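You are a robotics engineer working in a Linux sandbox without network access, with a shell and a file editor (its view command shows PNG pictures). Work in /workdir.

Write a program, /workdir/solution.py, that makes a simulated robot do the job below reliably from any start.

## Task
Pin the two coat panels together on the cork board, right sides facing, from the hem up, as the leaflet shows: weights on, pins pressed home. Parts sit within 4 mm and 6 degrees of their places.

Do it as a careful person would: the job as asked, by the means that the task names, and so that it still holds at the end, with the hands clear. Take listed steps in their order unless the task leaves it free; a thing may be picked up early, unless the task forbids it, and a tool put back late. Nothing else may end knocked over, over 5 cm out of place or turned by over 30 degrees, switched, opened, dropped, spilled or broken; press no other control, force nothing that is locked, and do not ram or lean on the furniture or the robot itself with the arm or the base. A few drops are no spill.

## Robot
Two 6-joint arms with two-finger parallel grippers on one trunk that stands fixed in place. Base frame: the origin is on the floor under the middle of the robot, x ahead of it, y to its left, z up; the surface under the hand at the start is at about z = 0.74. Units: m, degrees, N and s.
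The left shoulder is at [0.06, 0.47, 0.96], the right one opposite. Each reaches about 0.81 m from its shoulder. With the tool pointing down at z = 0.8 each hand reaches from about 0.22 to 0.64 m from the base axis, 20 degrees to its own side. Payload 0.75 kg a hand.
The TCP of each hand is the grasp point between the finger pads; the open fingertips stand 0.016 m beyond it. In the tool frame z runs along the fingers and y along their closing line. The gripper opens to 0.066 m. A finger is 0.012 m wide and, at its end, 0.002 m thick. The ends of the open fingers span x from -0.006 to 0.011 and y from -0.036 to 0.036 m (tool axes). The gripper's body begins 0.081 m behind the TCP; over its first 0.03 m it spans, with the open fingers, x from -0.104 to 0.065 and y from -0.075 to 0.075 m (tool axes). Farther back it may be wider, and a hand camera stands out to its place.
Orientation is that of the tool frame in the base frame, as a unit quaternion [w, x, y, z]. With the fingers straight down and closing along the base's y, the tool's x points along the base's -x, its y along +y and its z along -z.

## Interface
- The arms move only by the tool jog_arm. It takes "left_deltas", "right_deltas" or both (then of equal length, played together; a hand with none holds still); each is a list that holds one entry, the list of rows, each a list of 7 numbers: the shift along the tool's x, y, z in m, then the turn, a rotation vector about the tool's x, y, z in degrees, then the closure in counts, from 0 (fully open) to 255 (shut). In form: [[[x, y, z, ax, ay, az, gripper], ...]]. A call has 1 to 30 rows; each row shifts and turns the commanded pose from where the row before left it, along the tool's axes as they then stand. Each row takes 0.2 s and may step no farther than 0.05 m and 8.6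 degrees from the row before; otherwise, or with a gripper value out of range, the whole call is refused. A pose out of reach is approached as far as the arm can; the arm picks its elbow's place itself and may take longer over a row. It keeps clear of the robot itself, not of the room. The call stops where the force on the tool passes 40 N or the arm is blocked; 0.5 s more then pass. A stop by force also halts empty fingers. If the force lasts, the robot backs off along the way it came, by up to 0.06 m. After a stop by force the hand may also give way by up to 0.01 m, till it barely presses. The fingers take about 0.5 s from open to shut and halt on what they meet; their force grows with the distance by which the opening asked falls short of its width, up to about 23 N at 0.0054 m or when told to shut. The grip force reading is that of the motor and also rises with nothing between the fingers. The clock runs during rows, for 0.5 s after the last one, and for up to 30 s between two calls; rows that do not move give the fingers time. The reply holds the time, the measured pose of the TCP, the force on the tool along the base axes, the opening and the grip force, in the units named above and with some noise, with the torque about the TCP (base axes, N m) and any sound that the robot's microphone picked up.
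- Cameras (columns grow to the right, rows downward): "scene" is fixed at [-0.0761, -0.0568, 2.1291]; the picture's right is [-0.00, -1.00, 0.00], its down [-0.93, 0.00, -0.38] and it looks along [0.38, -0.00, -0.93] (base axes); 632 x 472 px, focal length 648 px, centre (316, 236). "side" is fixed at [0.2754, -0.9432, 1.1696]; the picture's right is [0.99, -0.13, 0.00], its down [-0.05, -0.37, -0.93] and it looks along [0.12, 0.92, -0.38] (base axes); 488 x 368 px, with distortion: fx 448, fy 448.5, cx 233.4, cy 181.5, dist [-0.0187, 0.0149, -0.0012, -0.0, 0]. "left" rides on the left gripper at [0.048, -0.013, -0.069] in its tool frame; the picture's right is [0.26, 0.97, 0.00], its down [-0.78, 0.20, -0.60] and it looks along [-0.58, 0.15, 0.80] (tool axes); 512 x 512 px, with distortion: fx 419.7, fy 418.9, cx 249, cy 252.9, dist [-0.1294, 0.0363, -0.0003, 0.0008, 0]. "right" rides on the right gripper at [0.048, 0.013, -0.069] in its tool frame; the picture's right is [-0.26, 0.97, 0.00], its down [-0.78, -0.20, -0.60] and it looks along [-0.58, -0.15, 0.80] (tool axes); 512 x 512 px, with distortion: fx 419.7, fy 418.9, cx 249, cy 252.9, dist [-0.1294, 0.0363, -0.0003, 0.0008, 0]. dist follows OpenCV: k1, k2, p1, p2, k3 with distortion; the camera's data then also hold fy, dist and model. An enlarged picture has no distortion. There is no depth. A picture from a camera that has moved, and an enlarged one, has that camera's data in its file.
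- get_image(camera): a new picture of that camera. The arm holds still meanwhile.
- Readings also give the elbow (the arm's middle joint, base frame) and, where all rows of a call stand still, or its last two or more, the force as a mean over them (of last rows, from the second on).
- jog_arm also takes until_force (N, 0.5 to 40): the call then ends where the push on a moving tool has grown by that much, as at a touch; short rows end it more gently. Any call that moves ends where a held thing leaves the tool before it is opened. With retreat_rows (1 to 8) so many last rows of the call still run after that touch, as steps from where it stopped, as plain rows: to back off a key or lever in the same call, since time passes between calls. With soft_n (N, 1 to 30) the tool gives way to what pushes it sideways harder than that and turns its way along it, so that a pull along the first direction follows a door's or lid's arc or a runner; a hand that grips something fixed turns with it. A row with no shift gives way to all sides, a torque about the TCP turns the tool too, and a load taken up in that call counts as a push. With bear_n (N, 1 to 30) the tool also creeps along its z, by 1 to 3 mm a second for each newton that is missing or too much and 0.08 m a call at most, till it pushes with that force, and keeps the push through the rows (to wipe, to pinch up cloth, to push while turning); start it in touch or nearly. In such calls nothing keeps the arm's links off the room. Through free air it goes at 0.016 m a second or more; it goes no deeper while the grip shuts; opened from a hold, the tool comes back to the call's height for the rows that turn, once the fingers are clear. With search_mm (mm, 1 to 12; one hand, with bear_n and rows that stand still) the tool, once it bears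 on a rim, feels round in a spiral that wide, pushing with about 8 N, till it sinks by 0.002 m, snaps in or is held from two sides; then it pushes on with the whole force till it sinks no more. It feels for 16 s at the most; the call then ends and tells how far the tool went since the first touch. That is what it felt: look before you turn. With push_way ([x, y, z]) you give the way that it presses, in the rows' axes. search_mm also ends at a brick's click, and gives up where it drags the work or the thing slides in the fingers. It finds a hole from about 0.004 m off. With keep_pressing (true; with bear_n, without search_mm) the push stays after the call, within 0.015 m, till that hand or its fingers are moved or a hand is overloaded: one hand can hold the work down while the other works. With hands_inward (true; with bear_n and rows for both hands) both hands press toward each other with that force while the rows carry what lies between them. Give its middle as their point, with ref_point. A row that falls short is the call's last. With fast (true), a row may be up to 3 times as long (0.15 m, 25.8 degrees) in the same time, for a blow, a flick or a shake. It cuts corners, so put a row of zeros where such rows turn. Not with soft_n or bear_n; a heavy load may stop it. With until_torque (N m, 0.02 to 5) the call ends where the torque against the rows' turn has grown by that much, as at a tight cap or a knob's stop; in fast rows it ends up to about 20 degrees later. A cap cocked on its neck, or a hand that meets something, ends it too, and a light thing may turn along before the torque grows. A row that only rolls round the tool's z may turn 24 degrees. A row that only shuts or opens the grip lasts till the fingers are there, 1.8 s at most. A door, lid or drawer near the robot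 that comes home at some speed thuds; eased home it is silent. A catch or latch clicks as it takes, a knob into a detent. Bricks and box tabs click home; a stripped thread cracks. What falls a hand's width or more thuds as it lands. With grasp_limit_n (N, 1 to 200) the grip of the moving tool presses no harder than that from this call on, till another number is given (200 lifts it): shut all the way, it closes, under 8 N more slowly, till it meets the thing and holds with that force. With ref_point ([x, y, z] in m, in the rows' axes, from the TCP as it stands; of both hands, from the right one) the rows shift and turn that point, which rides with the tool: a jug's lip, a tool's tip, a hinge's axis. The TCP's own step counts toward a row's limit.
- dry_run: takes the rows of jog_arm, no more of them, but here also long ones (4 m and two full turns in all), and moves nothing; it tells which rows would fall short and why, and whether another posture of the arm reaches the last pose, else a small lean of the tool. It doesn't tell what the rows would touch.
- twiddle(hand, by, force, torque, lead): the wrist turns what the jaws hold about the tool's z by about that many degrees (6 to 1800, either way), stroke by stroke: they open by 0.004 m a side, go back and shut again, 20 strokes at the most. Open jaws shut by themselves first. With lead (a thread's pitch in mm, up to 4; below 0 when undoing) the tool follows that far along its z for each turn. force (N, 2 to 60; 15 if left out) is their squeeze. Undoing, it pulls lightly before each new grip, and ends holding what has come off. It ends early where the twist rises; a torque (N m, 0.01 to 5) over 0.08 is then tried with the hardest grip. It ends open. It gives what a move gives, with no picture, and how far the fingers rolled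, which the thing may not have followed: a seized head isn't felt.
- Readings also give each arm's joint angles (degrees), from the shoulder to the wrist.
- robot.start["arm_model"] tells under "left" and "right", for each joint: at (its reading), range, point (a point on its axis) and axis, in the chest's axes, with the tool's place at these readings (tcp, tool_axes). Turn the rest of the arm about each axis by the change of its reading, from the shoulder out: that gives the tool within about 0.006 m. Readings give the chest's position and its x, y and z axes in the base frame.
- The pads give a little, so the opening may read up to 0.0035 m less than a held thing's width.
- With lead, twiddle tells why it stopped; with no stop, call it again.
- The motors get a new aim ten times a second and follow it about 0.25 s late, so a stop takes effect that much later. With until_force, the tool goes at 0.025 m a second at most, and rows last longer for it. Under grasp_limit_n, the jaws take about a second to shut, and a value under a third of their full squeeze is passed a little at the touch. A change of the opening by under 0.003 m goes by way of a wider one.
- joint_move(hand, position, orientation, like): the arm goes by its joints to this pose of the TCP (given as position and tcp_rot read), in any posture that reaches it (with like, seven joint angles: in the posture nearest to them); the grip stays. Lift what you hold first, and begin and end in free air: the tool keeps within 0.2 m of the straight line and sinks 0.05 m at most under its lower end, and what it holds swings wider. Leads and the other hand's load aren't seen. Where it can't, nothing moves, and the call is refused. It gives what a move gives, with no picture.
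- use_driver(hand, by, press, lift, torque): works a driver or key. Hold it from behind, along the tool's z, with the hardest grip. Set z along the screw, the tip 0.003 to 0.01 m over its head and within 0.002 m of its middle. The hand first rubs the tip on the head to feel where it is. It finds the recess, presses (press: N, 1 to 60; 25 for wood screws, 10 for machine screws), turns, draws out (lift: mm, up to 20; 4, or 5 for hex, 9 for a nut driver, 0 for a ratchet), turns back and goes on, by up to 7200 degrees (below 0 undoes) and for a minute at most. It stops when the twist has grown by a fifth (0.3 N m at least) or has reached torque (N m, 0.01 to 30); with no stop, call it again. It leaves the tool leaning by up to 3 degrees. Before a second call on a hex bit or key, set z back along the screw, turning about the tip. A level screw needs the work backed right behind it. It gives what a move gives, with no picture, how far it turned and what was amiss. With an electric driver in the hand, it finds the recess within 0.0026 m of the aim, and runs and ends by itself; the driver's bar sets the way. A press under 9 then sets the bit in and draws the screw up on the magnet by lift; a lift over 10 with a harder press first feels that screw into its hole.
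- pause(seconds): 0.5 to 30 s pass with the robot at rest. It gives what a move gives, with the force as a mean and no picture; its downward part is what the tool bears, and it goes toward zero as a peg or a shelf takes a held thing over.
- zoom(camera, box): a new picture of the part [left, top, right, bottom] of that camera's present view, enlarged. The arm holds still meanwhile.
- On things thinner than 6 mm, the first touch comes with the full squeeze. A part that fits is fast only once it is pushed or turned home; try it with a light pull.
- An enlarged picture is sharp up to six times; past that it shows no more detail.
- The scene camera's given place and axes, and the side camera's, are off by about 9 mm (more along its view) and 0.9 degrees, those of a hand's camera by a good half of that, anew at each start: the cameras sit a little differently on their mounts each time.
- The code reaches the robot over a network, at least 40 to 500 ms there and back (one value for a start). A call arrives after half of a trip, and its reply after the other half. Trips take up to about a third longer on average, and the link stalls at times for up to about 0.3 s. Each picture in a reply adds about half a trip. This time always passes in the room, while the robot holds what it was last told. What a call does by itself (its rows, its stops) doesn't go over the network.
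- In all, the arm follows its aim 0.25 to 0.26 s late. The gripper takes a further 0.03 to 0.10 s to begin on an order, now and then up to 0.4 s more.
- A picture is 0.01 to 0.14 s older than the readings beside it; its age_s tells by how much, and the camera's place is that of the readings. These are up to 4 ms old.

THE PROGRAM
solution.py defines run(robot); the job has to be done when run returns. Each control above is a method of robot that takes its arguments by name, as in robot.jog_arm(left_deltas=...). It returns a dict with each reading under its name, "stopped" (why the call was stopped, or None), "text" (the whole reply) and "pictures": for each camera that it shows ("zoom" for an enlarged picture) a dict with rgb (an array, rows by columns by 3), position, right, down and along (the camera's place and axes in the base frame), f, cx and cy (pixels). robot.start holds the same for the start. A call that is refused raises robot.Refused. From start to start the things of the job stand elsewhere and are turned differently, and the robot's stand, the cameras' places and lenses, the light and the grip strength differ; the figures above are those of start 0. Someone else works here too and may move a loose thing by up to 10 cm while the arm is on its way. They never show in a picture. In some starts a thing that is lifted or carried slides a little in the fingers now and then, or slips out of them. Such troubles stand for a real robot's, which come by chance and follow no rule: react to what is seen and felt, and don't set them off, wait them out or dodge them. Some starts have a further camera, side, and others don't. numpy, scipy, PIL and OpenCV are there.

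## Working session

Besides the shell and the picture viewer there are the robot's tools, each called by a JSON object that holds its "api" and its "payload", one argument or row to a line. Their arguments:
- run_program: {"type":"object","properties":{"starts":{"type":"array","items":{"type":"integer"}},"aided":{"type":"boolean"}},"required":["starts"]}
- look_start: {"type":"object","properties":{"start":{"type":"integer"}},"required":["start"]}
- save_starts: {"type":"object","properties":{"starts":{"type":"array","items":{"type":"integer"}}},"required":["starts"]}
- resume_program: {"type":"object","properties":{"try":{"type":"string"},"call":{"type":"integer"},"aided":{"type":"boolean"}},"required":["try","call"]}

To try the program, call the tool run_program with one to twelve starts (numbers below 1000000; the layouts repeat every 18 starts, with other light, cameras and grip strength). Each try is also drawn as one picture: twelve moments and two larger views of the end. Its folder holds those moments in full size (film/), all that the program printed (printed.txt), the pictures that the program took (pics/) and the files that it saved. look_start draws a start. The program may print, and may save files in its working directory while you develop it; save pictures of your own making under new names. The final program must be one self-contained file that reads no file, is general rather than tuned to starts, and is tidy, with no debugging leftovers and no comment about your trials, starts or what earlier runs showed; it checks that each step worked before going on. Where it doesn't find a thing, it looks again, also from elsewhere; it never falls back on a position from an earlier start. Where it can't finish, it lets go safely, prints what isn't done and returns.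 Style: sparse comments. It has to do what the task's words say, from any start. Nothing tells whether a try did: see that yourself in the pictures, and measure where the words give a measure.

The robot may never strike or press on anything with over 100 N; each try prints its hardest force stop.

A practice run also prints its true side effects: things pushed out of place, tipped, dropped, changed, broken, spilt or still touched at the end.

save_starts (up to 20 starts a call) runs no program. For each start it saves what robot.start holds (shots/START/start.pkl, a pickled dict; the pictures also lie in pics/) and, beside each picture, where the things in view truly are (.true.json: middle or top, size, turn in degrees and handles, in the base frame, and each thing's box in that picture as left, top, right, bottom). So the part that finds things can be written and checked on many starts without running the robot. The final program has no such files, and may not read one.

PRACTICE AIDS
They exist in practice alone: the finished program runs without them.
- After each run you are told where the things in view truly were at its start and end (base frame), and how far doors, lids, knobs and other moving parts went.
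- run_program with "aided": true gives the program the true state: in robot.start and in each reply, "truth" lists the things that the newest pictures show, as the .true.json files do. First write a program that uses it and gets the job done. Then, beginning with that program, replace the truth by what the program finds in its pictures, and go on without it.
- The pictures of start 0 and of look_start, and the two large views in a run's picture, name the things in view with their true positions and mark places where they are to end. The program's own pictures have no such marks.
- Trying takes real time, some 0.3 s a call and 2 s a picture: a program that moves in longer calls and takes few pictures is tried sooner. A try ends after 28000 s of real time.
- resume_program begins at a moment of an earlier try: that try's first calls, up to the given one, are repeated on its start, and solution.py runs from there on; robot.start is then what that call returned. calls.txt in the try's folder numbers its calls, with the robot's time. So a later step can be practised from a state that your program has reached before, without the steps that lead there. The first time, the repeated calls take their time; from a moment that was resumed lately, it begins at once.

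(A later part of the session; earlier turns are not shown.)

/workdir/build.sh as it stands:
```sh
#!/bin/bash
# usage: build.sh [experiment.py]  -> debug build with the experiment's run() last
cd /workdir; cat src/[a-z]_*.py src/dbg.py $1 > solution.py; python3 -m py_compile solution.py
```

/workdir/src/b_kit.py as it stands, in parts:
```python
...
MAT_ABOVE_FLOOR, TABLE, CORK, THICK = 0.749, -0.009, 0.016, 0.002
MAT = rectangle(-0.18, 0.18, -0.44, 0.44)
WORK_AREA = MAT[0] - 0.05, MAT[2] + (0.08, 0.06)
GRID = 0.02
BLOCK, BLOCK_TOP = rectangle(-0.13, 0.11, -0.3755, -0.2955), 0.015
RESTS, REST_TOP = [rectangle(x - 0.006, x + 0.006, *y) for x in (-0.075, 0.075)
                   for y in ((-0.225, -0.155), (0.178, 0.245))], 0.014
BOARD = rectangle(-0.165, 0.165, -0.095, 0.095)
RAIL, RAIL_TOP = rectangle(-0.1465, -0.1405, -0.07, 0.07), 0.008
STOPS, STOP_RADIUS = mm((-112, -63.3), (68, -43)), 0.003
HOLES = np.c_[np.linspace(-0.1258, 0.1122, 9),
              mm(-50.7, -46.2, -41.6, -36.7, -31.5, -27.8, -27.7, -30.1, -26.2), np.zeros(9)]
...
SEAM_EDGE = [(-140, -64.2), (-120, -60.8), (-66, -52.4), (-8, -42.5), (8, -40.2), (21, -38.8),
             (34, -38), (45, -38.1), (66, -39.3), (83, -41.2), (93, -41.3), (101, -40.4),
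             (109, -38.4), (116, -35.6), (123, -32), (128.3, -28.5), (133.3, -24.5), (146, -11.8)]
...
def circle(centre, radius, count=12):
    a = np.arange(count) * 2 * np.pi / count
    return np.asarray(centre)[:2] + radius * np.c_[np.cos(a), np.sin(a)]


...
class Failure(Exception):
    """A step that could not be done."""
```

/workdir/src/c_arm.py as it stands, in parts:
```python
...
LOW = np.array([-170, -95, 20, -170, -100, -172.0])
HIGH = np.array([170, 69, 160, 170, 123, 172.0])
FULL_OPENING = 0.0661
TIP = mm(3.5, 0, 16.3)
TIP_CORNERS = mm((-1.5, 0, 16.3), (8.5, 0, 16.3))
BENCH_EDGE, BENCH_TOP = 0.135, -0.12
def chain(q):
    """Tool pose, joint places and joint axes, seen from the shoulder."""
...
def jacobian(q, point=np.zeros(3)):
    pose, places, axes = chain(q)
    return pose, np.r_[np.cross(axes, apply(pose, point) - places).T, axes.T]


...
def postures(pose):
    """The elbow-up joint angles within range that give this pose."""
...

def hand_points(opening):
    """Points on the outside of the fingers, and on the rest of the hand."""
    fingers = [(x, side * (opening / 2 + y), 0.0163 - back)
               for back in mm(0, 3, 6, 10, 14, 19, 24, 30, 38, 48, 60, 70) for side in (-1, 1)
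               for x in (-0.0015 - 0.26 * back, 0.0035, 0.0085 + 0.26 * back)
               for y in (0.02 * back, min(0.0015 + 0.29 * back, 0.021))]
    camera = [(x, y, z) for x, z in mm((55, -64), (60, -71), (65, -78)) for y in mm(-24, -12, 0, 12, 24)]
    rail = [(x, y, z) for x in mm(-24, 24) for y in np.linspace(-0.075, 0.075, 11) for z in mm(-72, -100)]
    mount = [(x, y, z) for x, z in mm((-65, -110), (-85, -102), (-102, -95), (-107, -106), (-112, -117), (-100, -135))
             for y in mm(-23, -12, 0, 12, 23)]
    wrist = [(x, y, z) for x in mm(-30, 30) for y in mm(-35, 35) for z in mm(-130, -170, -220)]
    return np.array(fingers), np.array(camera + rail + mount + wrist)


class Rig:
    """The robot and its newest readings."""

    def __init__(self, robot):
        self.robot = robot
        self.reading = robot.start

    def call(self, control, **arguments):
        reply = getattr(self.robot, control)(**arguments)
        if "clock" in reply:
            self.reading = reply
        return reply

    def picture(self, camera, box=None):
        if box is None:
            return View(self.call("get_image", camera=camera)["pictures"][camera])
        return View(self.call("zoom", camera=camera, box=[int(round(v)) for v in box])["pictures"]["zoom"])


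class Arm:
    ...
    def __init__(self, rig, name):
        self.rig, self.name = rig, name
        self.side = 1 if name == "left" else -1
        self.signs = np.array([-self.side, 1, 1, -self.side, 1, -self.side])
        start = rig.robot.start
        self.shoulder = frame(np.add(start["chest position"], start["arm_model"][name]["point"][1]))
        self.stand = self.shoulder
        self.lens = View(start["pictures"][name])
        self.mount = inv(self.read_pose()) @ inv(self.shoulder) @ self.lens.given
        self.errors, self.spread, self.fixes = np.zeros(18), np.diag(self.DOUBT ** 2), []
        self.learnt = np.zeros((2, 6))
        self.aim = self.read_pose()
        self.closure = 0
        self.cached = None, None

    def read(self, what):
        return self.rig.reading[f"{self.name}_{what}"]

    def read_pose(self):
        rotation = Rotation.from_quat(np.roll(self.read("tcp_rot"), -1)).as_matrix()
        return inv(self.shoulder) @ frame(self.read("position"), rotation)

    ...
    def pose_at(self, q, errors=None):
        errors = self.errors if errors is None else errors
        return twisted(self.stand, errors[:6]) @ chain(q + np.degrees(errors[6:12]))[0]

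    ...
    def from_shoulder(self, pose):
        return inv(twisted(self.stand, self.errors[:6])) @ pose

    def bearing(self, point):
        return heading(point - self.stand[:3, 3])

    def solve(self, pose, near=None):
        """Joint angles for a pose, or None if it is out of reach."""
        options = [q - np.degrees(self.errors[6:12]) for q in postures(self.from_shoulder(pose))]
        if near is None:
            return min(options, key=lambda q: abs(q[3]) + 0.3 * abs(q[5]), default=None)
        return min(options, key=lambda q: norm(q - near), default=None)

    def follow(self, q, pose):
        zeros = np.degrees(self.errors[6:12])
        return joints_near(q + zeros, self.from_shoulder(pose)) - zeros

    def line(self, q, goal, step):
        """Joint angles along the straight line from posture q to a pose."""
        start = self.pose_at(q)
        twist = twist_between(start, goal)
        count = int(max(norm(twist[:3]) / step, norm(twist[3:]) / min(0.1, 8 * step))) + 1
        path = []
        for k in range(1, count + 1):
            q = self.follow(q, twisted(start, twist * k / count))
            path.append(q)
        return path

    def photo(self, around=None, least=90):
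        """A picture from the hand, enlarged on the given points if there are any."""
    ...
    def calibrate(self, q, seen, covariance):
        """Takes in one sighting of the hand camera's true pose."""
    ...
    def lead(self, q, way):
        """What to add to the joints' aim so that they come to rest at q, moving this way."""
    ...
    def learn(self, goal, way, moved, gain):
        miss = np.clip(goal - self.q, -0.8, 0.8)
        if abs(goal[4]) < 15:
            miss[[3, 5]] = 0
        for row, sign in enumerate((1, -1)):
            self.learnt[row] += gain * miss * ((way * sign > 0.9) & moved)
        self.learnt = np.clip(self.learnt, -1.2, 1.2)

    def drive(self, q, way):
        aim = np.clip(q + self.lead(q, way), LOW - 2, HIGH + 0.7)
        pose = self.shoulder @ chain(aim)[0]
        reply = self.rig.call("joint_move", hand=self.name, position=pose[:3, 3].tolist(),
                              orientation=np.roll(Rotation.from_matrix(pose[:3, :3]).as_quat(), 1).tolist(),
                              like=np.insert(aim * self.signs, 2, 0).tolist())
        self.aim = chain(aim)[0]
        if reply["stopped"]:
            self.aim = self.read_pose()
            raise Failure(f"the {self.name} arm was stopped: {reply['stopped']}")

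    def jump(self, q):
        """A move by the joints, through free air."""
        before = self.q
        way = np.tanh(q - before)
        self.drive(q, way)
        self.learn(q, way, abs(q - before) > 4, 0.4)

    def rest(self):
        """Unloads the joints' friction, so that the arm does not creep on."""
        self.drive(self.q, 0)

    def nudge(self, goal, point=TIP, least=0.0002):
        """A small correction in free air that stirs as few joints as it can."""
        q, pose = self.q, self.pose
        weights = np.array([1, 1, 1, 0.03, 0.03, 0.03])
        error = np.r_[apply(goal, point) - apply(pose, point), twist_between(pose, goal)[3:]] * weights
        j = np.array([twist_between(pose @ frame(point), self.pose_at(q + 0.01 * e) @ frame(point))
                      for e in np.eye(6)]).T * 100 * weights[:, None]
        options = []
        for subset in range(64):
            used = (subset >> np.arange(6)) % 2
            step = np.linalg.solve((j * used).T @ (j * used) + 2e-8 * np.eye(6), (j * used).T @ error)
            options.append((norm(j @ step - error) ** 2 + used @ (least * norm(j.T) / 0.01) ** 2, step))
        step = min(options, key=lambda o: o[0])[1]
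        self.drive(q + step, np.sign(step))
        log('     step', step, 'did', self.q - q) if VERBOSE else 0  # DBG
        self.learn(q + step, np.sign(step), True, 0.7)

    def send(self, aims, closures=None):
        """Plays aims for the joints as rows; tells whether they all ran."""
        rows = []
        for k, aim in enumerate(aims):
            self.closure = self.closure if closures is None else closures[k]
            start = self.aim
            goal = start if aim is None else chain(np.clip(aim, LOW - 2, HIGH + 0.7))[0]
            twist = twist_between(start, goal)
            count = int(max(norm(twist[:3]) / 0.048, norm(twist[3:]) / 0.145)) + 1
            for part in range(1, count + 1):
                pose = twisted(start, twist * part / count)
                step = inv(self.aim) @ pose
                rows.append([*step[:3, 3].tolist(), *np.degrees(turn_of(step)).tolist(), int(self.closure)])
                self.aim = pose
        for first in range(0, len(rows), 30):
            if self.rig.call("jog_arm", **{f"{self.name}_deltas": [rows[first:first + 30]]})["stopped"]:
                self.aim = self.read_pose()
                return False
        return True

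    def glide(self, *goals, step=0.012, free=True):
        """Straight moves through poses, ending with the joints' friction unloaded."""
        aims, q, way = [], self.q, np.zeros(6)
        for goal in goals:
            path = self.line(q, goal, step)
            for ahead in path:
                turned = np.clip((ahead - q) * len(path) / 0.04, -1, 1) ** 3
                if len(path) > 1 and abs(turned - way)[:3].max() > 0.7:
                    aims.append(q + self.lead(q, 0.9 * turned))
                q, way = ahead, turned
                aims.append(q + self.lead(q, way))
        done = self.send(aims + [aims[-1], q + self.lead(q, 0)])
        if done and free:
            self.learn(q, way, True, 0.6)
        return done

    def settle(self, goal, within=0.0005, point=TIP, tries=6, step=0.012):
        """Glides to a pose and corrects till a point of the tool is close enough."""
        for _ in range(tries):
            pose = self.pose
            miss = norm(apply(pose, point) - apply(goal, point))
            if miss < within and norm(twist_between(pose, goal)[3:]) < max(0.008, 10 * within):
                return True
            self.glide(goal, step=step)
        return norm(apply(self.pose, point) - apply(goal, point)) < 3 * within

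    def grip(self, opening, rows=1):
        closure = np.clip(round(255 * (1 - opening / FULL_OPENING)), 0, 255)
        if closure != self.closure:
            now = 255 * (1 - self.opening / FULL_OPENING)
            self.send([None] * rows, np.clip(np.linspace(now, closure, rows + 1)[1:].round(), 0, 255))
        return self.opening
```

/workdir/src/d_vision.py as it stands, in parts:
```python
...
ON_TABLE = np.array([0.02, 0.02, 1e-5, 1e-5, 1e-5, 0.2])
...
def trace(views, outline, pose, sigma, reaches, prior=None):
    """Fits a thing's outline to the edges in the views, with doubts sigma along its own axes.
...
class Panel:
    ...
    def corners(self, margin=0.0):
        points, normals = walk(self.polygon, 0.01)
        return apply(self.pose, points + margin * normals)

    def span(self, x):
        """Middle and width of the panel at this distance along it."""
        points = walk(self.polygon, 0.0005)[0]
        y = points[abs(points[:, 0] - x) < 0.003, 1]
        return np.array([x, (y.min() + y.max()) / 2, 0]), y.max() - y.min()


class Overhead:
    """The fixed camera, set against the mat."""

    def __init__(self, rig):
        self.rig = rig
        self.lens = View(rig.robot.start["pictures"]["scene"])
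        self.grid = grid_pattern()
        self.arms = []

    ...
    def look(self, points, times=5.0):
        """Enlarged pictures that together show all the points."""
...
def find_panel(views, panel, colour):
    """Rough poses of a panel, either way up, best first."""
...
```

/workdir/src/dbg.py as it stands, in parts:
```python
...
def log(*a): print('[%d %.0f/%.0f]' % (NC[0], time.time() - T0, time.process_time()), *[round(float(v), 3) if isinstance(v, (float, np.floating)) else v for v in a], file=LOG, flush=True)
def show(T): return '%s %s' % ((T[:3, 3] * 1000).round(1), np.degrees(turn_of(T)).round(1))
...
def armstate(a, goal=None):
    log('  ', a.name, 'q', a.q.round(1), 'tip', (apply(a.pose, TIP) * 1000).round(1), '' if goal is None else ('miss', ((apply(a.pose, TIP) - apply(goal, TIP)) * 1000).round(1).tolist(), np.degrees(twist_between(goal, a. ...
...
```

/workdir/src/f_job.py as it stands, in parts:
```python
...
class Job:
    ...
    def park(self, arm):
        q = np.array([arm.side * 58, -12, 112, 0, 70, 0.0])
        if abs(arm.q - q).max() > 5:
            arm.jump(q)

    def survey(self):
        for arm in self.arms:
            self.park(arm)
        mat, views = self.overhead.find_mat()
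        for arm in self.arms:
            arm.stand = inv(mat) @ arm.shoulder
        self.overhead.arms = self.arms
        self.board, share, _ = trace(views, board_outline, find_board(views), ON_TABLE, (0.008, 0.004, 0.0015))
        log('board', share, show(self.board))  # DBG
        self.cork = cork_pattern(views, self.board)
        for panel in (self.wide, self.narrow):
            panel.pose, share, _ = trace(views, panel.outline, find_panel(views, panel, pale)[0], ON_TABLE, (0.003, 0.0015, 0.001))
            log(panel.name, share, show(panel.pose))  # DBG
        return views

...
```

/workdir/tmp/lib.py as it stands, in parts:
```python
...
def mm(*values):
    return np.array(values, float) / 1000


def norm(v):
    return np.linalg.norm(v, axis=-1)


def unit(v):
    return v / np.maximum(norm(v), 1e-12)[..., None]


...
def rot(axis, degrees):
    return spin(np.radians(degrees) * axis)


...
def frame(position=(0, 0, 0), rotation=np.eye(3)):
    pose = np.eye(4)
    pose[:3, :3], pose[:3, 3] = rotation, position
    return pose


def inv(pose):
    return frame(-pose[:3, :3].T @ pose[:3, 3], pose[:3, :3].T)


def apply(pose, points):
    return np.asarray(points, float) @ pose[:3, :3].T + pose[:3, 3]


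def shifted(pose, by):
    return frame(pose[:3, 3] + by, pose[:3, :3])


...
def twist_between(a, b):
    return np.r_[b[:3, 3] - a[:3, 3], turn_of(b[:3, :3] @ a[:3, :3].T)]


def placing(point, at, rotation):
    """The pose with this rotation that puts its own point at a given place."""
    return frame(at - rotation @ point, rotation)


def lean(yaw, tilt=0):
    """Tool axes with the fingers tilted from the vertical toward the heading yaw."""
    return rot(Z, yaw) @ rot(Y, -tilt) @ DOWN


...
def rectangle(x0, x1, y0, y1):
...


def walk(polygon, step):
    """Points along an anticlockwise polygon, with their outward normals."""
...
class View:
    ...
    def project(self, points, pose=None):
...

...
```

```bash
cd /workdir && cut -d']' -f2- $(ls -d runs/* | tail -1)/log.txt | tr -s ' '
```

```text
 glide [ 1.5 -0.3 1.2] [-0.3 -0.2 0. ]
 step [ 0. 0. 0.1 0.42 -0.21 -0.13] did [-0.01 -0.03 0.28 0.41 -0.49 -0.21]
 nudge [-0.3 -0.1 -0.8] [0.1 0.2 0.1]
 step [ 0. -0.13 0. -0.07 0.04 0.09] did [-0.03 -0.06 0.04 0. 0.18 0.35]
 nudge [-0.6 -0.8 -0.3] [ 0. 0. -0.3]
 step [ 0.16 0. 0. -0.28 -0.07 0. ] did [ 0.27 -0.23 -0.03 -0.4 0.03 0.05]
 nudge [0.4 0.7 1.5] [ 0. -0.4 0.2]
 step [-0.16 0.22 0. 0.2 -0.1 -0.13] did [-0.14 0.43 0.01 0.15 -0.13 -0.46]
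 nudge [-0.2 -0.2 -1.1] [-0.2 0.3 0.4]
 rest [-0.2 -0.3 -1.3] [-0.3 0.3 0.4]
 pause [-0.2 -0.4 -1.4] [-0.2 0.3 0.4]
 step [ 0. 0.07 0. -0.03 -0.18 0.54] did [ 0.04 0.04 0.03 0.02 -0.11 0.22]
 down [-0.4 -0.1 0.2] [-0.1 0.2 0.3]
 step [ 0. 0.39 0. -0.19 -0.28 0.61] did [-0.04 0.52 -0.03 -0. -0.27 0.55]
 down [-0.5 -0.2 -0.8] [-0.1 0.2 -0.1]
 step [ 0. 0.22 0. -0.19 -0.21 0.24] did [ 0. 0.28 -0.01 -0.06 -0.02 0.15]
 down [-0.7 -0.6 -0.1] [-0.3 0.2 -0.2]
 [-0.09 -0.31 -0. 0.03 -0.1 0.15 -0.01 0.03 0. -0.06 -0.31 0.27]
 glide [0.6 1.1 2.9] [ 0.5 -0.2 0.2]
 step [ 0. 0.25 0. 0.14 0.31 -0.07] did [-0.02 0.24 0. 0.67 -0.04 -0.9 ]
 nudge [1.2 0.2 1.2] [ 0.2 -0.4 0.2]
 step [ 0. 0. 0. -0.62 0.38 0.84] did [ 0.07 0.04 -0.07 0.4 0.59 0.49]
 nudge [ 0.6 -0.6 -0.5] [ 0. 0.4 -0.4]
 step [ 0. -0.07 0. -0.64 0. 0.09] did [ 0.01 -0.13 0.04 -0.59 0.05 0.32]
 nudge [-0.2 -0.3 0.1] [ 0. 0.3 -0.1]
 step [ 0. 0.09 0. 0. -0.22 -0.25] did [-0.03 0.01 -0.03 -1.06 -0.51 0.36]
 nudge [-0.4 1.6 1.7] [ 0.3 -0.2 0.6]
 rest [-0.1 1.3 1.5] [ 0.2 -0.3 0.5]
 pause [-0.2 1.7 1.8] [ 0.2 -0.3 0.5]
 step [ 0. 0.4 0. 0.82 0.21 -0.29] did [ 0.03 0.36 -0.03 0.17 0.35 -0.35]
 down [-0.9 0.6 0.1] [-0.4 -0.1 0.6]
 step [ 0. 0.4 0. 0.82 -0.38 -0.11] did [ 0.07 0.56 0.02 1.62 -0.45 -1.19]
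 down [ 0.3 -0.6 -1.2] [-0.6 -0.1 0. ]
 step [ 0. 0.22 0. -0.4 -0.35 0.71] did [-0.04 0.33 -0.05 -0.89 -0.35 1.23]
 down [-0.2 0.4 -0.5] [-0.3 0.2 0. ]
 [ 0.04 -0.24 -0.04 -0.64 -0.09 -0.13 -0.01 0.09 0. 0.17 0.28 0.53]
 glide [-1.2 -0.4 1. ] [-0.2 -0. 0.2]
 step [ 0. 0.31 -0.37 -0.6 0. 0.79] did [-0.01 0.33 -0.17 -0.27 -0.26 0.34]
 nudge [-0.4 -0.1 -1. ] [-0.1 -0.1 0.1]
 step [ 0. 0. -0.26 -0.29 0.34 0.42] did [ 0.01 0.08 -0.59 -0.38 0.39 0.31]
 nudge [0.9 0.9 1.3] [-0.1 -0.2 0.1]
 step [ 0. 0. 0. -0.12 0.48 0.33] did [-0. -0.02 -0.01 0.28 -0.02 -0.12]
 nudge [0.9 1.1 1.7] [ 0.1 -0.1 0.1]
 step [ 0. 0. 0. -0.35 0.57 0.4 ] did [ 0. -0.02 0. 0.41 0.68 -0.39]
 nudge [-0.5 0.4 -0.1] [-0.3 0.4 0.1]
 rest [-0.5 0.3 0. ] [-0.3 0.4 0.1]
 pause [-0.1 0.6 0.6] [-0.3 0.4 0.1]
 step [ 0. 0.15 0.46 -0.58 -0.94 0.59] did [-0.01 0.11 0.51 0.39 -1.17 -0.3 ]
 down [-0.1 0.8 0.8] [0.1 0. 0.1]
 step [ 0. 0.24 0. -0.87 -0.06 0.77] did [ 0.01 0.2 0.02 0.03 0. -0.09]
 down [-0.7 0.6 0.2] [-0. 0.2 0.2]
 step [ 0. 0.25 0. -1.1 -0.3 1.04] did [-0.02 0.39 -0.03 -0.03 -0. 0.07]
 down [-1. -0.1 -2.3] [-0.2 0.4 0.1]
 [ 0.03 0. -0.27 -0.64 0.19 -0.13 0.01 0.09 0.08 0.17 0.13 0.53]
```

```bash
cd /workdir && cat > exp/e3.py <<'E'
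def run(robot):
    job = Job(robot); a = job.right; np.set_printoptions(linewidth=400)
    q0 = np.array([20, 30, 80, 0, 40, 0.])
    for j, rep in ((5, 2), (4, 2), (0, 1)):
        for r in range(rep):
            a.jump(q0 - 1); a.drive(q0 - np.eye(6)[j], 0); out = []
            for k in range(16): a.drive(q0 + np.eye(6)[j] * (.1 if j else .05) * k, np.eye(6)[j]); out.append(a.q - q0)
            log(j, np.array(out)[:, j])
            if r == 0:
                for i in (2, 3, 4, 5):
                    if i != j: log('     ', i, np.array(out)[:, i])
    out = []
    for k in range(10):
        a.drive(q0 - 1, -1); a.drive(q0, 1); out.append(a.q - q0)
    log(np.array(out).T)
E
./build.sh exp/e3.py
```

```text
(no output)
```

{"api": "run_program", "payload": {
  "starts": [0]
}}

```text
start 0: the program ran to its end; ended at 118 s after 110 calls; force stops 0; side effects: none; picture: runs/013_start0/film.png
truly, at the start (base frame, m): trial side panel middle [0.443, 0.176, 0.764], turned -90.0 degrees; trial front panel middle [0.443, -0.229, 0.764], turned 90.0 degrees; brass cloth weight middle [0.392, 0.411, 0.762], turned 128.0 degrees; brass cloth weight middle [0.496, 0.348, 0.765], turned -176.0 degrees; push pin middle [0.33, -0.353, 0.768], turned -90.0 degrees; push pin middle [0.297, -0.408, 0.754], turned -176.0 degrees; push pin middle [0.36, -0.314, 0.754], turned 72.0 degrees; push pin middle [0.381, -0.463, 0.754], turned 99.0 degrees; push pin middle [0.415, -0.324, 0.754], turned 121.0 degrees; push pin middle [0.498, -0.461, 0.754], turned -70.0 degrees; push pin middle [0.501, -0.312, 0.754], turned 114.0 degrees; push pin middle [0.537, -0.436, 0.754], turned 64.0 degrees; push pin middle [0.584, -0.38, 0.754], turned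 54.0 degrees; pinning board middle [0.44, -0.04, 0.761], turned -90.0 degrees; seam kit board middle [0.44, -0.04, 0.752], turned -90.0 degrees
truly, at the end (base frame, m): trial side panel middle [0.443, 0.176, 0.764], turned -90.0 degrees; trial front panel middle [0.443, -0.229, 0.764], turned 90.0 degrees; brass cloth weight middle [0.392, 0.411, 0.762], turned 128.0 degrees; brass cloth weight middle [0.496, 0.348, 0.765], turned -176.0 degrees; push pin middle [0.33, -0.353, 0.768], turned -90.0 degrees; push pin middle [0.297, -0.408, 0.754], turned -176.0 degrees; push pin middle [0.36, -0.314, 0.754], turned 72.0 degrees; push pin middle [0.381, -0.463, 0.754], turned 99.0 degrees; push pin middle [0.415, -0.324, 0.754], turned 121.0 degrees; push pin middle [0.498, -0.461, 0.754], turned -70.0 degrees; push pin middle [0.501, -0.312, 0.754], turned 114.0 degrees; push pin middle [0.537, -0.436, 0.754], turned 64.0 degrees; push pin middle [0.584, -0.38, 0.754], turned 54.0 degrees; pinning board middle [0.44, -0.04, 0.761], turned -90.0 degrees; seam kit board middle [0.44, -0.04, 0.752], turned -90.0 degrees; seam leaflet middle [0.8, 0.038, 0.873], turned -79.0 degrees
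```

```bash
cd /workdir && cat $(ls -d runs/* | tail -1)/log.txt | tr -s ' '
```

```text
[18 18/0] 5 [0.2 0.2 0.15 0.73 0.73 0.73 0.73 0.73 0.73 1.39 1.39 1.4 1.41 1.41 1.25 1.69]
[18 18/0] 2 [-0.08 -0.06 -0.03 -0.06 -0.04 -0.06 -0.08 -0.06 -0.08 -0.07 -0.06 -0.02 -0.05 -0.05 -0.02 0. ]
[18 18/0] 3 [-0.08 -0.08 -0.09 -0.11 -0.11 -0.1 -0.1 -0.1 -0.1 -0.33 -0.32 -0.33 -0.33 -0.32 0.29 0.22]
[18 18/0] 4 [-0.42 -0.43 -0.44 -0.23 -0.23 -0.19 -0.19 -0.19 -0.14 -0.15 -0.1 -0.13 -0.14 -0.15 -0.19 -0.22]
[36 36/1] 5 [0.44 0.38 0.38 0.39 0.39 0.39 0.4 1.06 1.06 1.04 1.04 1.37 1.37 1.37 1.38 2.03]
[54 49/1] 4 [0.3 0.35 0.39 0.38 0.34 0.42 0.4 0.27 0.36 0.36 1.18 1.18 1.18 1.18 1.18 1.57]
[54 49/1] 2 [-0.18 -0.18 -0.19 -0.15 -0.1 -0.11 -0.08 0.24 0.22 0.24 0.26 0.24 0.23 0.23 0.23 0.25]
[54 49/1] 3 [-0.15 -0.17 -0.16 -0.17 -0.17 -0.23 -0.23 -0.22 -0.21 -0.21 0.12 0.12 0.12 0.12 0.12 -0.28]
[54 49/1] 5 [0.15 0.22 0.22 0.23 0.23 0.19 0.19 0.19 0.2 0.2 0.12 0.12 0.12 0.12 0.12 0.34]
[72 67/1] 4 [-0.4 -0.05 -0.06 -0.05 -0.04 0.05 0.12 0.81 0.86 0.87 0.86 1.23 1.29 1.28 1.29 1.43]
[90 85/1] 0 [-0.1 -0.06 0.04 0.11 0.12 0.19 0.28 0.31 0.34 0.39 0.41 0.48 0.51 0.59 0.66 0.67]
[90 85/1] 2 [-0.21 -0.18 -0.17 -0.19 -0.21 -0.22 -0.19 0.08 0.08 0.12 0.18 0.26 0.28 0.24 0.27 0.28]
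[90 85/1] 3 [0.25 0.26 0.25 0.24 0.24 0.27 0.16 0.21 0.22 0.2 0.2 0.2 0.23 0.15 0.17 0.17]
[90 85/1] 4 [-0.14 -0.14 -0.09 -0.11 -0.06 -0.07 -0.07 -0.47 -0.42 -0.42 -0.46 -0.5 -0.51 -0.53 -0.53 -0.52]
[90 85/1] 5 [-0.2 -0.18 -0.18 -0.04 -0.03 0.05 0.23 -0.16 -0.15 -0.18 -0.17 -0.13 -0.07 0.05 -0.15 -0.14]
[110 102/1] [[ 0.08 0.05 -0.04 -0.12 -0.01 -0.08 -0.05 0.02 0.03 -0.02]
 [-0.06 -0.19 -0.05 -0.05 -0.13 -0.04 -0.09 -0.03 -0.09 -0.1 ]
 [ 0.02 0.43 0.1 0.09 0.3 -0.07 0.07 -0.05 0.08 0.14]
 [-0.29 -0.27 0.24 0.41 0.08 0.33 0.08 0. -0.16 0.04]
 [-0.02 -0.42 -0.17 -0.1 -0.35 0.09 -0.11 0. -0.09 -0.12]
 [ 0.32 0.36 0.01 -0.29 -0.15 -0.19 -0.23 0.26 0.32 -0.13]]
```

```bash
cd /workdir && python3 - <<'E'
p='src/c_arm.py'; s=open(p).read()
a=s.index('    def drive(self, q, way):'); b=s.index('    def send(')
s=s[:a]+'''    def drive(self, aim, like):
        pose = self.shoulder @ aim
        reply = self.rig.call("joint_move", hand=self.name, position=pose[:3, 3].tolist(),
                              orientation=np.roll(Rotation.from_matrix(pose[:3, :3]).as_quat(), 1).tolist(),
                              like=np.insert(like * self.signs, 2, 0).tolist())
        self.aim = aim
        if reply["stopped"]:
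            self.aim = self.read_pose()
            raise Failure(f"the {self.name} arm was stopped: {reply['stopped']}")

    def jump(self, q):
        """A move by the joints, through free air."""
        before = self.q
        way = np.tanh(10 * (q - before))
        aim = np.clip(q + self.lead(q, way), LOW - 2, HIGH + 0.7)
        self.drive(chain(aim)[0], aim)
        self.learn(q, way, abs(q - before) > 4, 0.2)

    def home_in(self, goal, point=TIP, within=0.0003):
        """Closes in on a pose in free air from above, with no joint turning back."""
        q = self.follow(self.q, goal)
        j = jacobian(q)[1][:3]
        wrist = np.cross(chain(q)[2][:3], chain(q)[1][3] - chain(q)[1][:3])
        way = np.where(self.follow(q, shifted(goal, -0.005 * Z))[:3] < q[:3], -1, 1)
        back = -0.002 * way @ unit(wrist)
        self.jump(self.follow(q, shifted(goal, 3 * back)))
        self.jump(self.follow(q, shifted(goal, back)))
        for _ in range(6):
            miss = apply(goal, point) - apply(self.pose, point)
            log('      ', miss * 1000) if VERBOSE else 0  # DBG
            if norm(miss) < within:
                break
            self.drive(shifted(self.aim, 0.7 * miss), self.q)

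'''+s[b:]
open(p,'w').write(s)
E
cat > exp/e3.py <<'E'
VERBOSE = True
def run(robot):
    job = Job(robot); a = job.right; a.stand = inv(frame((.44, -.04, .749))) @ a.shoulder; job.park(job.left)
    def st(t, goal): log(t, -((apply(a.pose, TIP) - apply(goal, TIP)) * 1000).round(1), np.degrees(twist_between(goal, a.pose)[3:]).round(1))
    for P, tilt in ((mm(-100, -300, 90), -38), (mm(-120, -50, 90), 52), (mm(150, 30, 90), 52)):
        goal = placing(TIP, P, lean(a.bearing(P) + (90 if tilt < 0 else 0), tilt))
        for r in range(2):
            a.jump(a.solve(shifted(goal, Z * .03)))
            a.home_in(goal); st('home', goal)
            for k in range(2):
                step = a.aim[:3, :3].T @ (-Z * .003); a.aim = shifted(a.aim, -Z * .003)
                job.rig.call('jog_arm', right_deltas=[[[*step.tolist(), 0, 0, 0, 0]]]); st('down', shifted(goal, -Z * .003 * (k + 1)))
E
./build.sh exp/e3.py
```

```text
(no output)
```

{"api": "run_program", "payload": {
  "starts": [0]
}}

```text
start 0: the program ran to its end; ended at 78 s after 67 calls; force stops 0; side effects: none; picture: runs/014_start0/film.png
truly, at the start (base frame, m): trial side panel middle [0.443, 0.176, 0.764], turned -90.0 degrees; trial front panel middle [0.443, -0.229, 0.764], turned 90.0 degrees; brass cloth weight middle [0.392, 0.411, 0.762], turned 128.0 degrees; brass cloth weight middle [0.496, 0.348, 0.765], turned -176.0 degrees; push pin middle [0.33, -0.353, 0.768], turned -90.0 degrees; push pin middle [0.297, -0.408, 0.754], turned -176.0 degrees; push pin middle [0.36, -0.314, 0.754], turned 72.0 degrees; push pin middle [0.381, -0.463, 0.754], turned 99.0 degrees; push pin middle [0.415, -0.324, 0.754], turned 121.0 degrees; push pin middle [0.498, -0.461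, 0.754], turned -70.0 degrees; push pin middle [0.501, -0.312, 0.754], turned 114.0 degrees; push pin middle [0.537, -0.436, 0.754], turned 64.0 degrees; push pin middle [0.584, -0.38, 0.754], turned 54.0 degrees; pinning board middle [0.44, -0.04, 0.761], turned -90.0 degrees; seam kit board middle [0.44, -0.04, 0.752], turned -90.0 degrees
truly, at the end (base frame, m): trial side panel middle [0.443, 0.176, 0.764], turned -90.0 degrees; trial front panel middle [0.443, -0.229, 0.764], turned 90.0 degrees; brass cloth weight middle [0.392, 0.411, 0.762], turned 128.0 degrees; brass cloth weight middle [0.496, 0.348, 0.765], turned -176.0 degrees; push pin middle [0.33, -0.353, 0.768], turned -90.0 degrees; push pin middle [0.297, -0.408, 0.754], turned -176.0 degrees; push pin middle [0.36, -0.314, 0.754], turned 72.0 degrees; push pin middle [0.381, -0.463, 0.754], turned 99.0 degrees; push pin middle [0.415, -0.324, 0.754], turned 121.0 degrees; push pin middle [0.498, -0.461, 0.754], turned -70.0 degrees; push pin middle [0.501, -0.312, 0.754], turned 114.0 degrees; push pin middle [0.537, -0.436, 0.754], turned 64.0 degrees; push pin middle [0.584, -0.38, 0.754], turned 54.0 degrees; pinning board middle [0.44, -0.04, 0.761], turned -90.0 degrees; seam kit board middle [0.44, -0.04, 0.752], turned -90.0 degrees; seam leaflet middle [0.8, 0.038, 0.873], turned -79.0 degrees
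```

```bash
cd /workdir && cut -d']' -f2- $(ls -d runs/* | tail -1)/log.txt | tr -s ' '
```

```text
 [ 0.68 -1.62 -3.11]
 [ 0.07 0.21 -0.79]
 [0.18 0.39 0.01]
 [0.39 0.69 0.2 ]
 [0.6 0.82 0.87]
 [0.71 0.93 1.27]
 home [0.6 0.8 1.3] [-0.6 0.3 -0.2]
 down [ 1.1 1.3 -0.5] [-0.8 0.5 -0.2]
 down [0.7 0.9 0.2] [-0.7 0.5 -0.2]
 [ 0.69 -1.11 -2.52]
 [ 0.26 -0.03 -0.51]
 [ 0.41 0.32 -0.23]
 [ 0.6 0.51 -0.05]
 [0.62 0.92 0.44]
 [0.76 1.14 0.77]
 home [0.8 0.9 1. ] [-0.8 0.4 0.1]
 down [0.8 1.3 0.1] [-1. 0.5 0.1]
 down [ 0.1 0.5 -0. ] [-0.8 0.5 0. ]
 [-2.34 0.15 -2.45]
 [-1.02 -0.12 -0.23]
 [ 0.28 -0.22 0.26]
 [0.57 0.17 0.78]
 [0.95 0.46 1.17]
 [1.29 0.47 1.42]
 home [1.5 0.5 1.6] [-0.3 -0.1 0.6]
 down [ 1.5 0.8 -0.4] [-0.4 -0. 0.5]
 down [ 1.4 0.7 -0.1] [-0.4 0. 0.5]
 [-2.38 0.09 -2.33]
 [-0.67 0.11 -0.19]
 [-0.06 -0.15 0.69]
 [ 0.34 -0.16 0.98]
 [0.54 0.3 1.1 ]
 [0.66 0.43 1.38]
 home [1.3 0.8 2.1] [-0.5 -0.1 0.4]
 down [ 1.3 1. -0.8] [-0.5 -0.1 0.3]
 down [ 1.1 0.6 -1.9] [-0.5 -0.1 0.3]
 [-2.25 0.6 -3.76]
 [-0.57 0.5 -0.88]
 [0.46 1.03 1.46]
 [0.78 0.81 1.86]
 [1.6 0.88 2.8 ]
 [1.02 0.37 1.93]
 home [1.1 0.3 2. ] [-0.2 0.2 -0.1]
 down [ 0.6 -0.3 0.3] [-0.2 0.2 -0.1]
 down [ 0.4 -0.5 -1.3] [-0.2 0.2 -0.1]
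 [-1.6 1.32 -3.15]
 [-0.36 0.49 -0.03]
 [-0.17 0.47 0.49]
 [0.04 0.57 0.9 ]
 [0.55 0.28 1.3 ]
 [ 0.86 -0.01 1.59]
 home [ 1.1 -0.1 1.9] [0. 0.2 0. ]
 down [ 1.1 -0.1 -1. ] [0. 0.2 0. ]
 down [ 1.2 0.1 -0.1] [-0.1 0.3 -0. ]
```

```bash
cd /workdir && python3 - <<'E'
p='src/c_arm.py'; s=open(p).read()
a=s.index('    def home_in('); b=s.index('    def send(')
s=s[:a]+'''    def rest(self):
        """Unloads the joints' friction, so that the arm does not creep on."""
        q = self.q
        self.drive(chain(np.clip(q + self.lead(q, 0), LOW - 2, HIGH + 0.7))[0], q)

    def home_in(self, goal, point=TIP):
        """Closes in on a pose in free air from above, with no joint turning back."""
        q = self.follow(self.q, goal)
        _, places, axes = chain(q)
        way = np.where(self.follow(q, shifted(goal, -0.005 * Z))[:3] < q[:3], -1, 1)
        back = -0.002 * way @ unit(np.cross(axes[:3], places[3] - places[:3]))
        self.jump(self.follow(q, shifted(goal, 3 * back)))
        self.jump(self.follow(q, shifted(goal, back)))
        for gain in (0.65, 0.4, 0.4):
            miss = apply(goal, point) - apply(self.pose, point)
            if miss @ unit(-back) < 0.0008:
                break
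            self.drive(shifted(self.aim, gain * miss), self.q)

'''+s[b:]
a=s.index('    def settle('); b=s.index('    def grip(')
s=s[:a]+s[b:]
s=s.replace("self.learn(q, way, True, 0.6)","self.learn(q, way, True, 0.25)")
s=s.replace('''    def line(self, q, goal, step):''','''    def access(self, pose, rise):
        """Strain of a straight approach to a pose, and the posture it starts from."""
        best = np.inf, None
        for q in postures(self.from_shoulder(pose)):
            q = q - np.degrees(self.errors[6:12])
            if abs(q[3]) < 125:
                above = self.follow(q, shifted(pose, rise))
                miss = twist_between(self.pose_at(above), shifted(pose, rise))
                cost = max(strain(q), strain(above)) + (abs(above - q).max() / 30) ** 2
                if norm(miss[:3]) < 0.003 and norm(miss[3:]) < 0.05 and cost < best[0]:
                    best = cost, above
        return best

    def line(self, q, goal, step):''')
s=s.replace('''def hand_points(opening):''','''def strain(q):
    """Grows toward the joints' limits and toward a stretched arm."""
    room = np.minimum(q - LOW, HIGH - q)
    if room.min() < 0:
        return np.inf
    return (np.maximum(1 - room / (20, 8, 20, 20, 15, 15), 0) ** 2).sum() * 2 + (q[3] / 120) ** 2 + (q[5] / 400) ** 2


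def hand_points(opening):''')
s=s.replace('''class Rig:''','''def reaching(point, rotation, depth, back=0.003):
    """The tool pose with the fingers' ends at a point, their lowest corner depth below it."""
    pose = placing(TIP - back * Z, point, rotation)
    return shifted(pose, Z * (point[2] - depth - apply(pose, TIP_CORNERS)[:, 2].min()))


class Rig:''')
s=s.replace("        self.closure = 0\n","        self.closure = 0\n        self.load = np.zeros((0, 3))\n")
open(p,'w').write(s)
E
cat > src/e_room.py <<'E'


# ---------------------------------------------------------------- obstacles

def box(pose, low, high, rounding=0.0):
    low, high = np.array(low, float), np.array(high, float)
    return inv(pose @ frame((low + high) / 2)), (high - low) / 2 - rounding, rounding


def slab(pose, polygon, top, bottom=-0.1):
    return box(pose, [*polygon.min(0)[:2], bottom], [*polygon.max(0)[:2], top])


class Room:
    """Rounded boxes to keep clear of."""

    def __init__(self, boxes):
        self.poses, self.halves, self.roundings = (np.array(part) for part in zip(*boxes))

    def gaps(self, points):
        beyond = abs(np.einsum("bij,pj->pbi", self.poses[:, :3, :3], points) + self.poses[:, :3, 3]) - self.halves
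        return (norm(np.maximum(beyond, 0)) + np.minimum(beyond.max(-1), 0) - self.roundings).min(1)

    def gap(self, points):
        return self.gaps(points).min()


def furniture(board, stand):
    here = np.eye(4)
    boxes = [slab(here, 3 * MAT, TABLE), slab(here, MAT, 0), slab(here, BLOCK, BLOCK_TOP),
             slab(here, LEAFLET, 0.28), slab(here, rectangle(0.22, 0.6, 0.3, 0.8), 0.1),
             slab(stand, rectangle(-0.5, BENCH_EDGE, -2, 2), BENCH_TOP, -1),
             slab(board, BOARD, 0), slab(board, RAIL, RAIL_TOP)]
    boxes += [slab(here, rest, REST_TOP) for rest in RESTS]
    return boxes + [slab(board, circle(stop, STOP_RADIUS), RAIL_TOP) for stop in STOPS]
E
python3 - <<'E'
p='/workdir/src/b_kit.py'; s=open(p).read()
s=s.replace("GRID = 0.02\n","LEAFLET = rectangle(0.21, 0.6, -0.21, 0.33)\nGRID = 0.02\n")
open(p,'w').write(s)
p='/workdir/src/d_vision.py'; s=open(p).read()
a=s.index('    def span(self, x):'); b=s.index('class Overhead')
s=s[:a]+'''    def sides(self, x):
        """Where the two long edges are at this distance along the panel."""
        return np.array([np.interp(x, *edge.T) for edge in
                         (self.polygon[:len(SEAM_EDGE)], self.polygon[len(SEAM_EDGE):][::-1])])

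    def boxes(self):
        cuts = np.linspace(self.polygon[:, 0].min(), self.polygon[:, 0].max(), 9)
        return [box(self.pose, (a, min(self.sides(a)[0], self.sides(b)[0]), -THICK / 2),
                    (b, max(self.sides(a)[1], self.sides(b)[1]), THICK / 2)) for a, b in zip(cuts, cuts[1:])]

    def grasps(self, side, depth):
        """Ways to hold the panel by its edges from one side: (cost, place, width, tool pose)."""
        flip = np.eye(3) if side > 0 else rot(X, 180)
        for x in np.arange(-0.08, 0.061, 0.02):
            edges = self.sides(x)
            slopes = np.degrees(np.arctan((self.sides(x + 0.005) - self.sides(x - 0.005)) / 0.01))
            if np.ptp(edges) < FULL_OPENING - 0.006:
                for turn in (0, 180):
                    for tilt in (-36, -20, 0, 20, 32, 42, 50):
                        rotation = lean(side * slopes.mean() + turn, tilt)
                        tool = frame(rotation=flip) @ reaching(flip @ (x, edges.mean(), 0), rotation, depth)
                        cost = ((x - self.centre[0]) / 0.06) ** 2 + (np.ptp(slopes) / 15) ** 2 + (tilt / 60) ** 2
                        yield cost, x, np.ptp(edges), tool


'''+s[b:]
open(p,'w').write(s)
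p='/workdir/src/f_job.py'; s=open(p).read()
s=s.replace("find_panel(views, panel, pale)[0], ON_TABLE","shifted(find_panel(views, panel, pale)[0], -0.001 * Z), ON_TABLE")
s=s.replace('''    def survey(self):''','''    def room(self, *ignored):
        things = [thing for thing in (self.wide, self.narrow) if thing not in ignored and thing.pose is not None]
        return Room(furniture(self.board, self.right.stand) + [b for thing in things for b in thing.boxes()])

    def travel(self, arm, goal, *ignored):
        """Goes to a posture, by way of higher ones if need be."""
        room, start = self.room(*ignored), arm.q
        points = np.concatenate([*hand_points(arm.opening), arm.load])

        def gaps(a, b):
            return [room.gap(apply(arm.pose_at(q), points)) for q in np.linspace(a, b, 3 + int(abs(a - b).max() / 4))]

        for raised in (0, 6, 12, 20, 30):
            up = np.array([0, -raised, 0, 0, 0, 0])
            across = gaps(start + up, goal + up)
            if min(across) > (0.025 if raised else min(0.02, 0.9 * across[0], 0.9 * across[-1])):
                break
        for q in [start + up, goal + up] * bool(raised) + [goal]:
            arm.jump(q)

    def survey(self):''')
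open(p,'w').write(s)
E
cat > src/g_panels.py <<'E'

    def panel_targets(self, panel):
        """Places to lay a panel down, from beside the stops to farther off: (cost, pose)."""
        return [((y / 0.02) ** 2, self.board @ shifted(panel.seat, (0.004, y, 0))) for y in mm(4, 10, 16, 24, 32, 42)]

    def best_laying(self, arm, panel, hold):
        """(cost, place) for the panel, given the tool's pose on it."""
        return min(((cost + arm.access(target @ hold, 0.04 * Z)[0], target) for cost, target in self.panel_targets(panel)),
                   key=lambda option: option[0])

    def take_panel(self, arm, panel, width, hold):
        pose = panel.pose @ hold
        arm.grip(min(width + 0.014, FULL_OPENING))
        self.travel(arm, arm.access(pose, 0.04 * Z)[1])
        arm.glide(shifted(pose, 0.012 * Z))
        keep(self, arm, panel, 'over')  # DBG
        arm.glide(pose, step=0.004)
        armstate(arm, pose)  # DBG
        arm.grip(width - 0.008, 4)
        armstate(arm, pose)  # DBG
        hold = inv(panel.pose) @ arm.pose
        hold[1, 3] = (inv(panel.pose) @ pose)[1, 3]
        arm.glide(shifted(pose, 0.04 * Z), step=0.008)
        panel.pose = arm.pose @ inv(hold)
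        keep(self, arm, panel, 'up')  # DBG
        arm.load = apply(inv(hold), walk(panel.polygon, 0.02)[0])
        return hold

    def put_panel(self, arm, panel, hold):
        cost, target = self.best_laying(arm, panel, hold)
        log('lay', cost, show(target))  # DBG
        pose = target @ hold
        self.travel(arm, arm.access(pose, 0.04 * Z)[1], panel)
        arm.glide(shifted(pose, 0.018 * Z))
        panel.pose = arm.pose @ inv(hold)
        keep(self, arm, panel, 'hover')  # DBG
        low = shifted(pose, Z * (target[2, 3] - apply(pose, TIP_CORNERS)[:, 2].min()))
        arm.glide(low, step=0.003)
        armstate(arm, low)  # DBG
        arm.grip(min(arm.opening + 0.008, FULL_OPENING), 3)
        arm.load = arm.load[:0]
        panel.pose = target
        arm.glide(shifted(pose, 0.04 * Z))

    def carry_panel(self, panel):
        options = []
        for arm in self.arms:
            for cost, _, width, hold in panel.grasps(1, 0.006):
                cost += arm.access(panel.pose @ hold, 0.04 * Z)[0]
                if cost < np.inf:
                    options.append((cost + self.best_laying(arm, panel, hold)[0], arm, width, hold))
        cost, arm, width, hold = min(options, key=lambda option: option[0])
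        log('carry', cost, arm.name, width, show(hold))  # DBG
        self.put_panel(arm, panel, self.take_panel(arm, panel, width, hold))

    def meeting(self, giver, taker, held, wanted):
        """(cost, pose) of the best place in the air to pass a panel from hand to hand."""
        best = np.inf, None
        middle = (giver.stand[:3, 3] + taker.stand[:3, 3]) / 2
        for ahead in (0.24, 0.3, 0.36):
            for yaw in (-20, 0, 20):
                for roll in (-90, 90):
                    pose = frame(middle + (ahead, 0, 0.02), rot(Z, yaw) @ rot(X, roll))
                    away = pose[:3, 2] * np.sign(wanted[2, 2]) * 0.03
                    cost = giver.access(pose @ held, away)[0]
                    if cost < best[0]:
                        cost += taker.access(pose @ wanted, -away)[0]
                        best = min(best, (cost, pose), key=lambda option: option[0])
        return best

    def turn_panel(self, panel):
        options = []
        for giver, taker in (self.arms, self.arms[::-1]):
            first = [(c + giver.access(panel.pose @ hold, 0.04 * Z)[0], x, w, hold) for c, x, w, hold in panel.grasps(-1, 0.009)]
            first = sorted((o for o in first if o[0] < np.inf), key=lambda o: o[0])[:12]
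            second = [(c + self.best_laying(taker, panel, hold)[0], x, w, hold) for c, x, w, hold in panel.grasps(1, 0.006) if first]
            second = sorted((o for o in second if o[0] < np.inf), key=lambda o: o[0])[:8]
            pairs = sorted(((a, b) for a in first for b in second if abs(a[1] - b[1]) > 0.035), key=lambda p: p[0][0] + p[1][0])
            for a, b in pairs[:6]:
                cost, pose = self.meeting(giver, taker, a[3], b[3])
                options.append((cost + a[0] + b[0], giver, taker, a[2:], b[2:], pose))
        cost, giver, taker, first, (width, wanted), pose = min(options, key=lambda option: option[0])
        log('turn', cost, giver.name, show(first[1]), show(wanted), show(pose))  # DBG
        self.park(taker)
        held = self.take_panel(giver, panel, *first)
        away = -0.03 * pose[:3, 2]
        self.travel(giver, giver.follow(giver.access(pose @ held, away)[1], pose @ held), panel)
        giver.rest()
        self.travel(taker, taker.follow(taker.access(pose @ wanted, -away)[1], shifted(pose @ wanted, -3 * away)), panel)
        panel.pose = giver.pose @ inv(held)
        taker.glide(shifted(panel.pose @ wanted, -0.5 * away))
        keep(self, taker, panel, 'meet')  # DBG
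        keep(self, giver, panel, 'meet')  # DBG
        panel.pose = giver.pose @ inv(held)
        taker.glide(panel.pose @ wanted, step=0.004)
        armstate(taker, panel.pose @ wanted)  # DBG
        taker.grip(width - 0.008, 4)
        hold = held @ inv(giver.pose) @ taker.pose
        armstate(taker), armstate(giver)  # DBG
        giver.grip(FULL_OPENING, 2)
        giver.load, taker.load = giver.load[:0], apply(inv(hold), walk(panel.polygon, 0.02)[0])
        giver.glide(shifted(giver.pose, 3 * away))
        self.park(giver)
        self.put_panel(taker, panel, hold)
E
cat >> src/dbg.py <<'E'
def overlay(view, pts, name, k=1):
    img = cv2.resize(view.rgb, None, fx=k, fy=k, interpolation=cv2.INTER_CUBIC)
    for p in view.project(pts): cv2.circle(img, tuple(np.round((p + .5) * k - .5).astype(int).tolist()), 1, (0, 255, 255), -1)
    cv2.imwrite('k%03d_%s.png' % (NC[0], name), np.clip(img[..., ::-1], 0, 255).astype(np.uint8))
def keep(job, arm, panel, name):
    pts = np.r_[panel.corners(), apply(panel.pose, HOLES)]
    overlay(arm.photo(), pts, name)
E
cat > exp/e4.py <<'E'
def drag(job, panel, N):
    for a in job.arms: job.park(a)
    views = job.overhead.look(panel.corners(0.01))
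    panel.pose, share, _ = trace(views, panel.outline, panel.pose, ON_TABLE, (0.005, 0.003, 0.0015, 0.001)); log(panel.name, share, show(panel.pose))
    overlay(views[0], panel.corners(), 'laid')
    a = job.right; a.grip(0)
    P = apply(panel.pose, panel.centre * Y + (-0.03, 0, 0.001))
    goal = min((reaching(P, lean(a.bearing(P), t), 0) for t in (0, 15, 30, 45)), key=lambda g: a.access(g, .03 * Z)[0] + g[2, 2] + 1)
    job.travel(a, a.access(goal, .03 * Z)[1]); a.glide(shifted(goal, .004 * Z))
    q = a.follow(a.q, goal); way = np.sign(q - a.q)
    J = jacobian(q, TIP)[1][:3]; K = np.array([43, 265, 227, 10.4, 37, 10.4])
    for f in (0, N / 2, N):
        a.send([q + a.lead(q, way) + np.degrees(J.T @ (-f * Z) / K)] * 6); log('f', f); armstate(a, goal)
    move = apply(job.board @ panel.seat, panel.centre) - apply(panel.pose, panel.centre) - (.003, .003, 0); move[2] = 0
    for part in (0.5, 1, 1.3):
        q1 = a.follow(q, shifted(goal, move * part)); way = np.sign(q1 - q)
        a.send([qq + a.lead(qq, way) + np.degrees(J.T @ (-N * Z) / K) for qq in np.linspace(q, q1, 6)] + [None] * 3); q = q1; armstate(a, goal)
    a.glide(shifted(a.pose, .03 * Z)); job.park(a)
    views = job.overhead.look(apply(job.board, walk(BOARD, .01)[0]))
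    panel.pose, share, _ = trace(views, panel.outline, job.board @ panel.seat, ON_TABLE, (0.005, 0.003, 0.0015, 0.001)); log(panel.name, share, show(panel.pose))
    job.board, share, _ = trace(views, board_outline, job.board, ON_TABLE, (0.004, 0.0015)); log('board', share, show(job.board))
def run(robot):
    job = Job(robot); views = job.survey()
    for arm in job.arms[::-1]:
        job.calibrate(arm)
        if arm is job.right: job.park(arm)
    job.carry_panel(job.wide); drag(job, job.wide, 3)
    job.turn_panel(job.narrow); drag(job, job.narrow, 3)
E
./build.sh exp/e4.py; cat > L <<'E'
#!/bin/bash
# L [pattern] : latest log
d=$(ls -d /workdir/runs/* | tail -1); grep -v "${1:-] fix }" $d/log.txt | tr -s ' ' | cut -c1-230
E
chmod +x L
```

```text
(no output)
```

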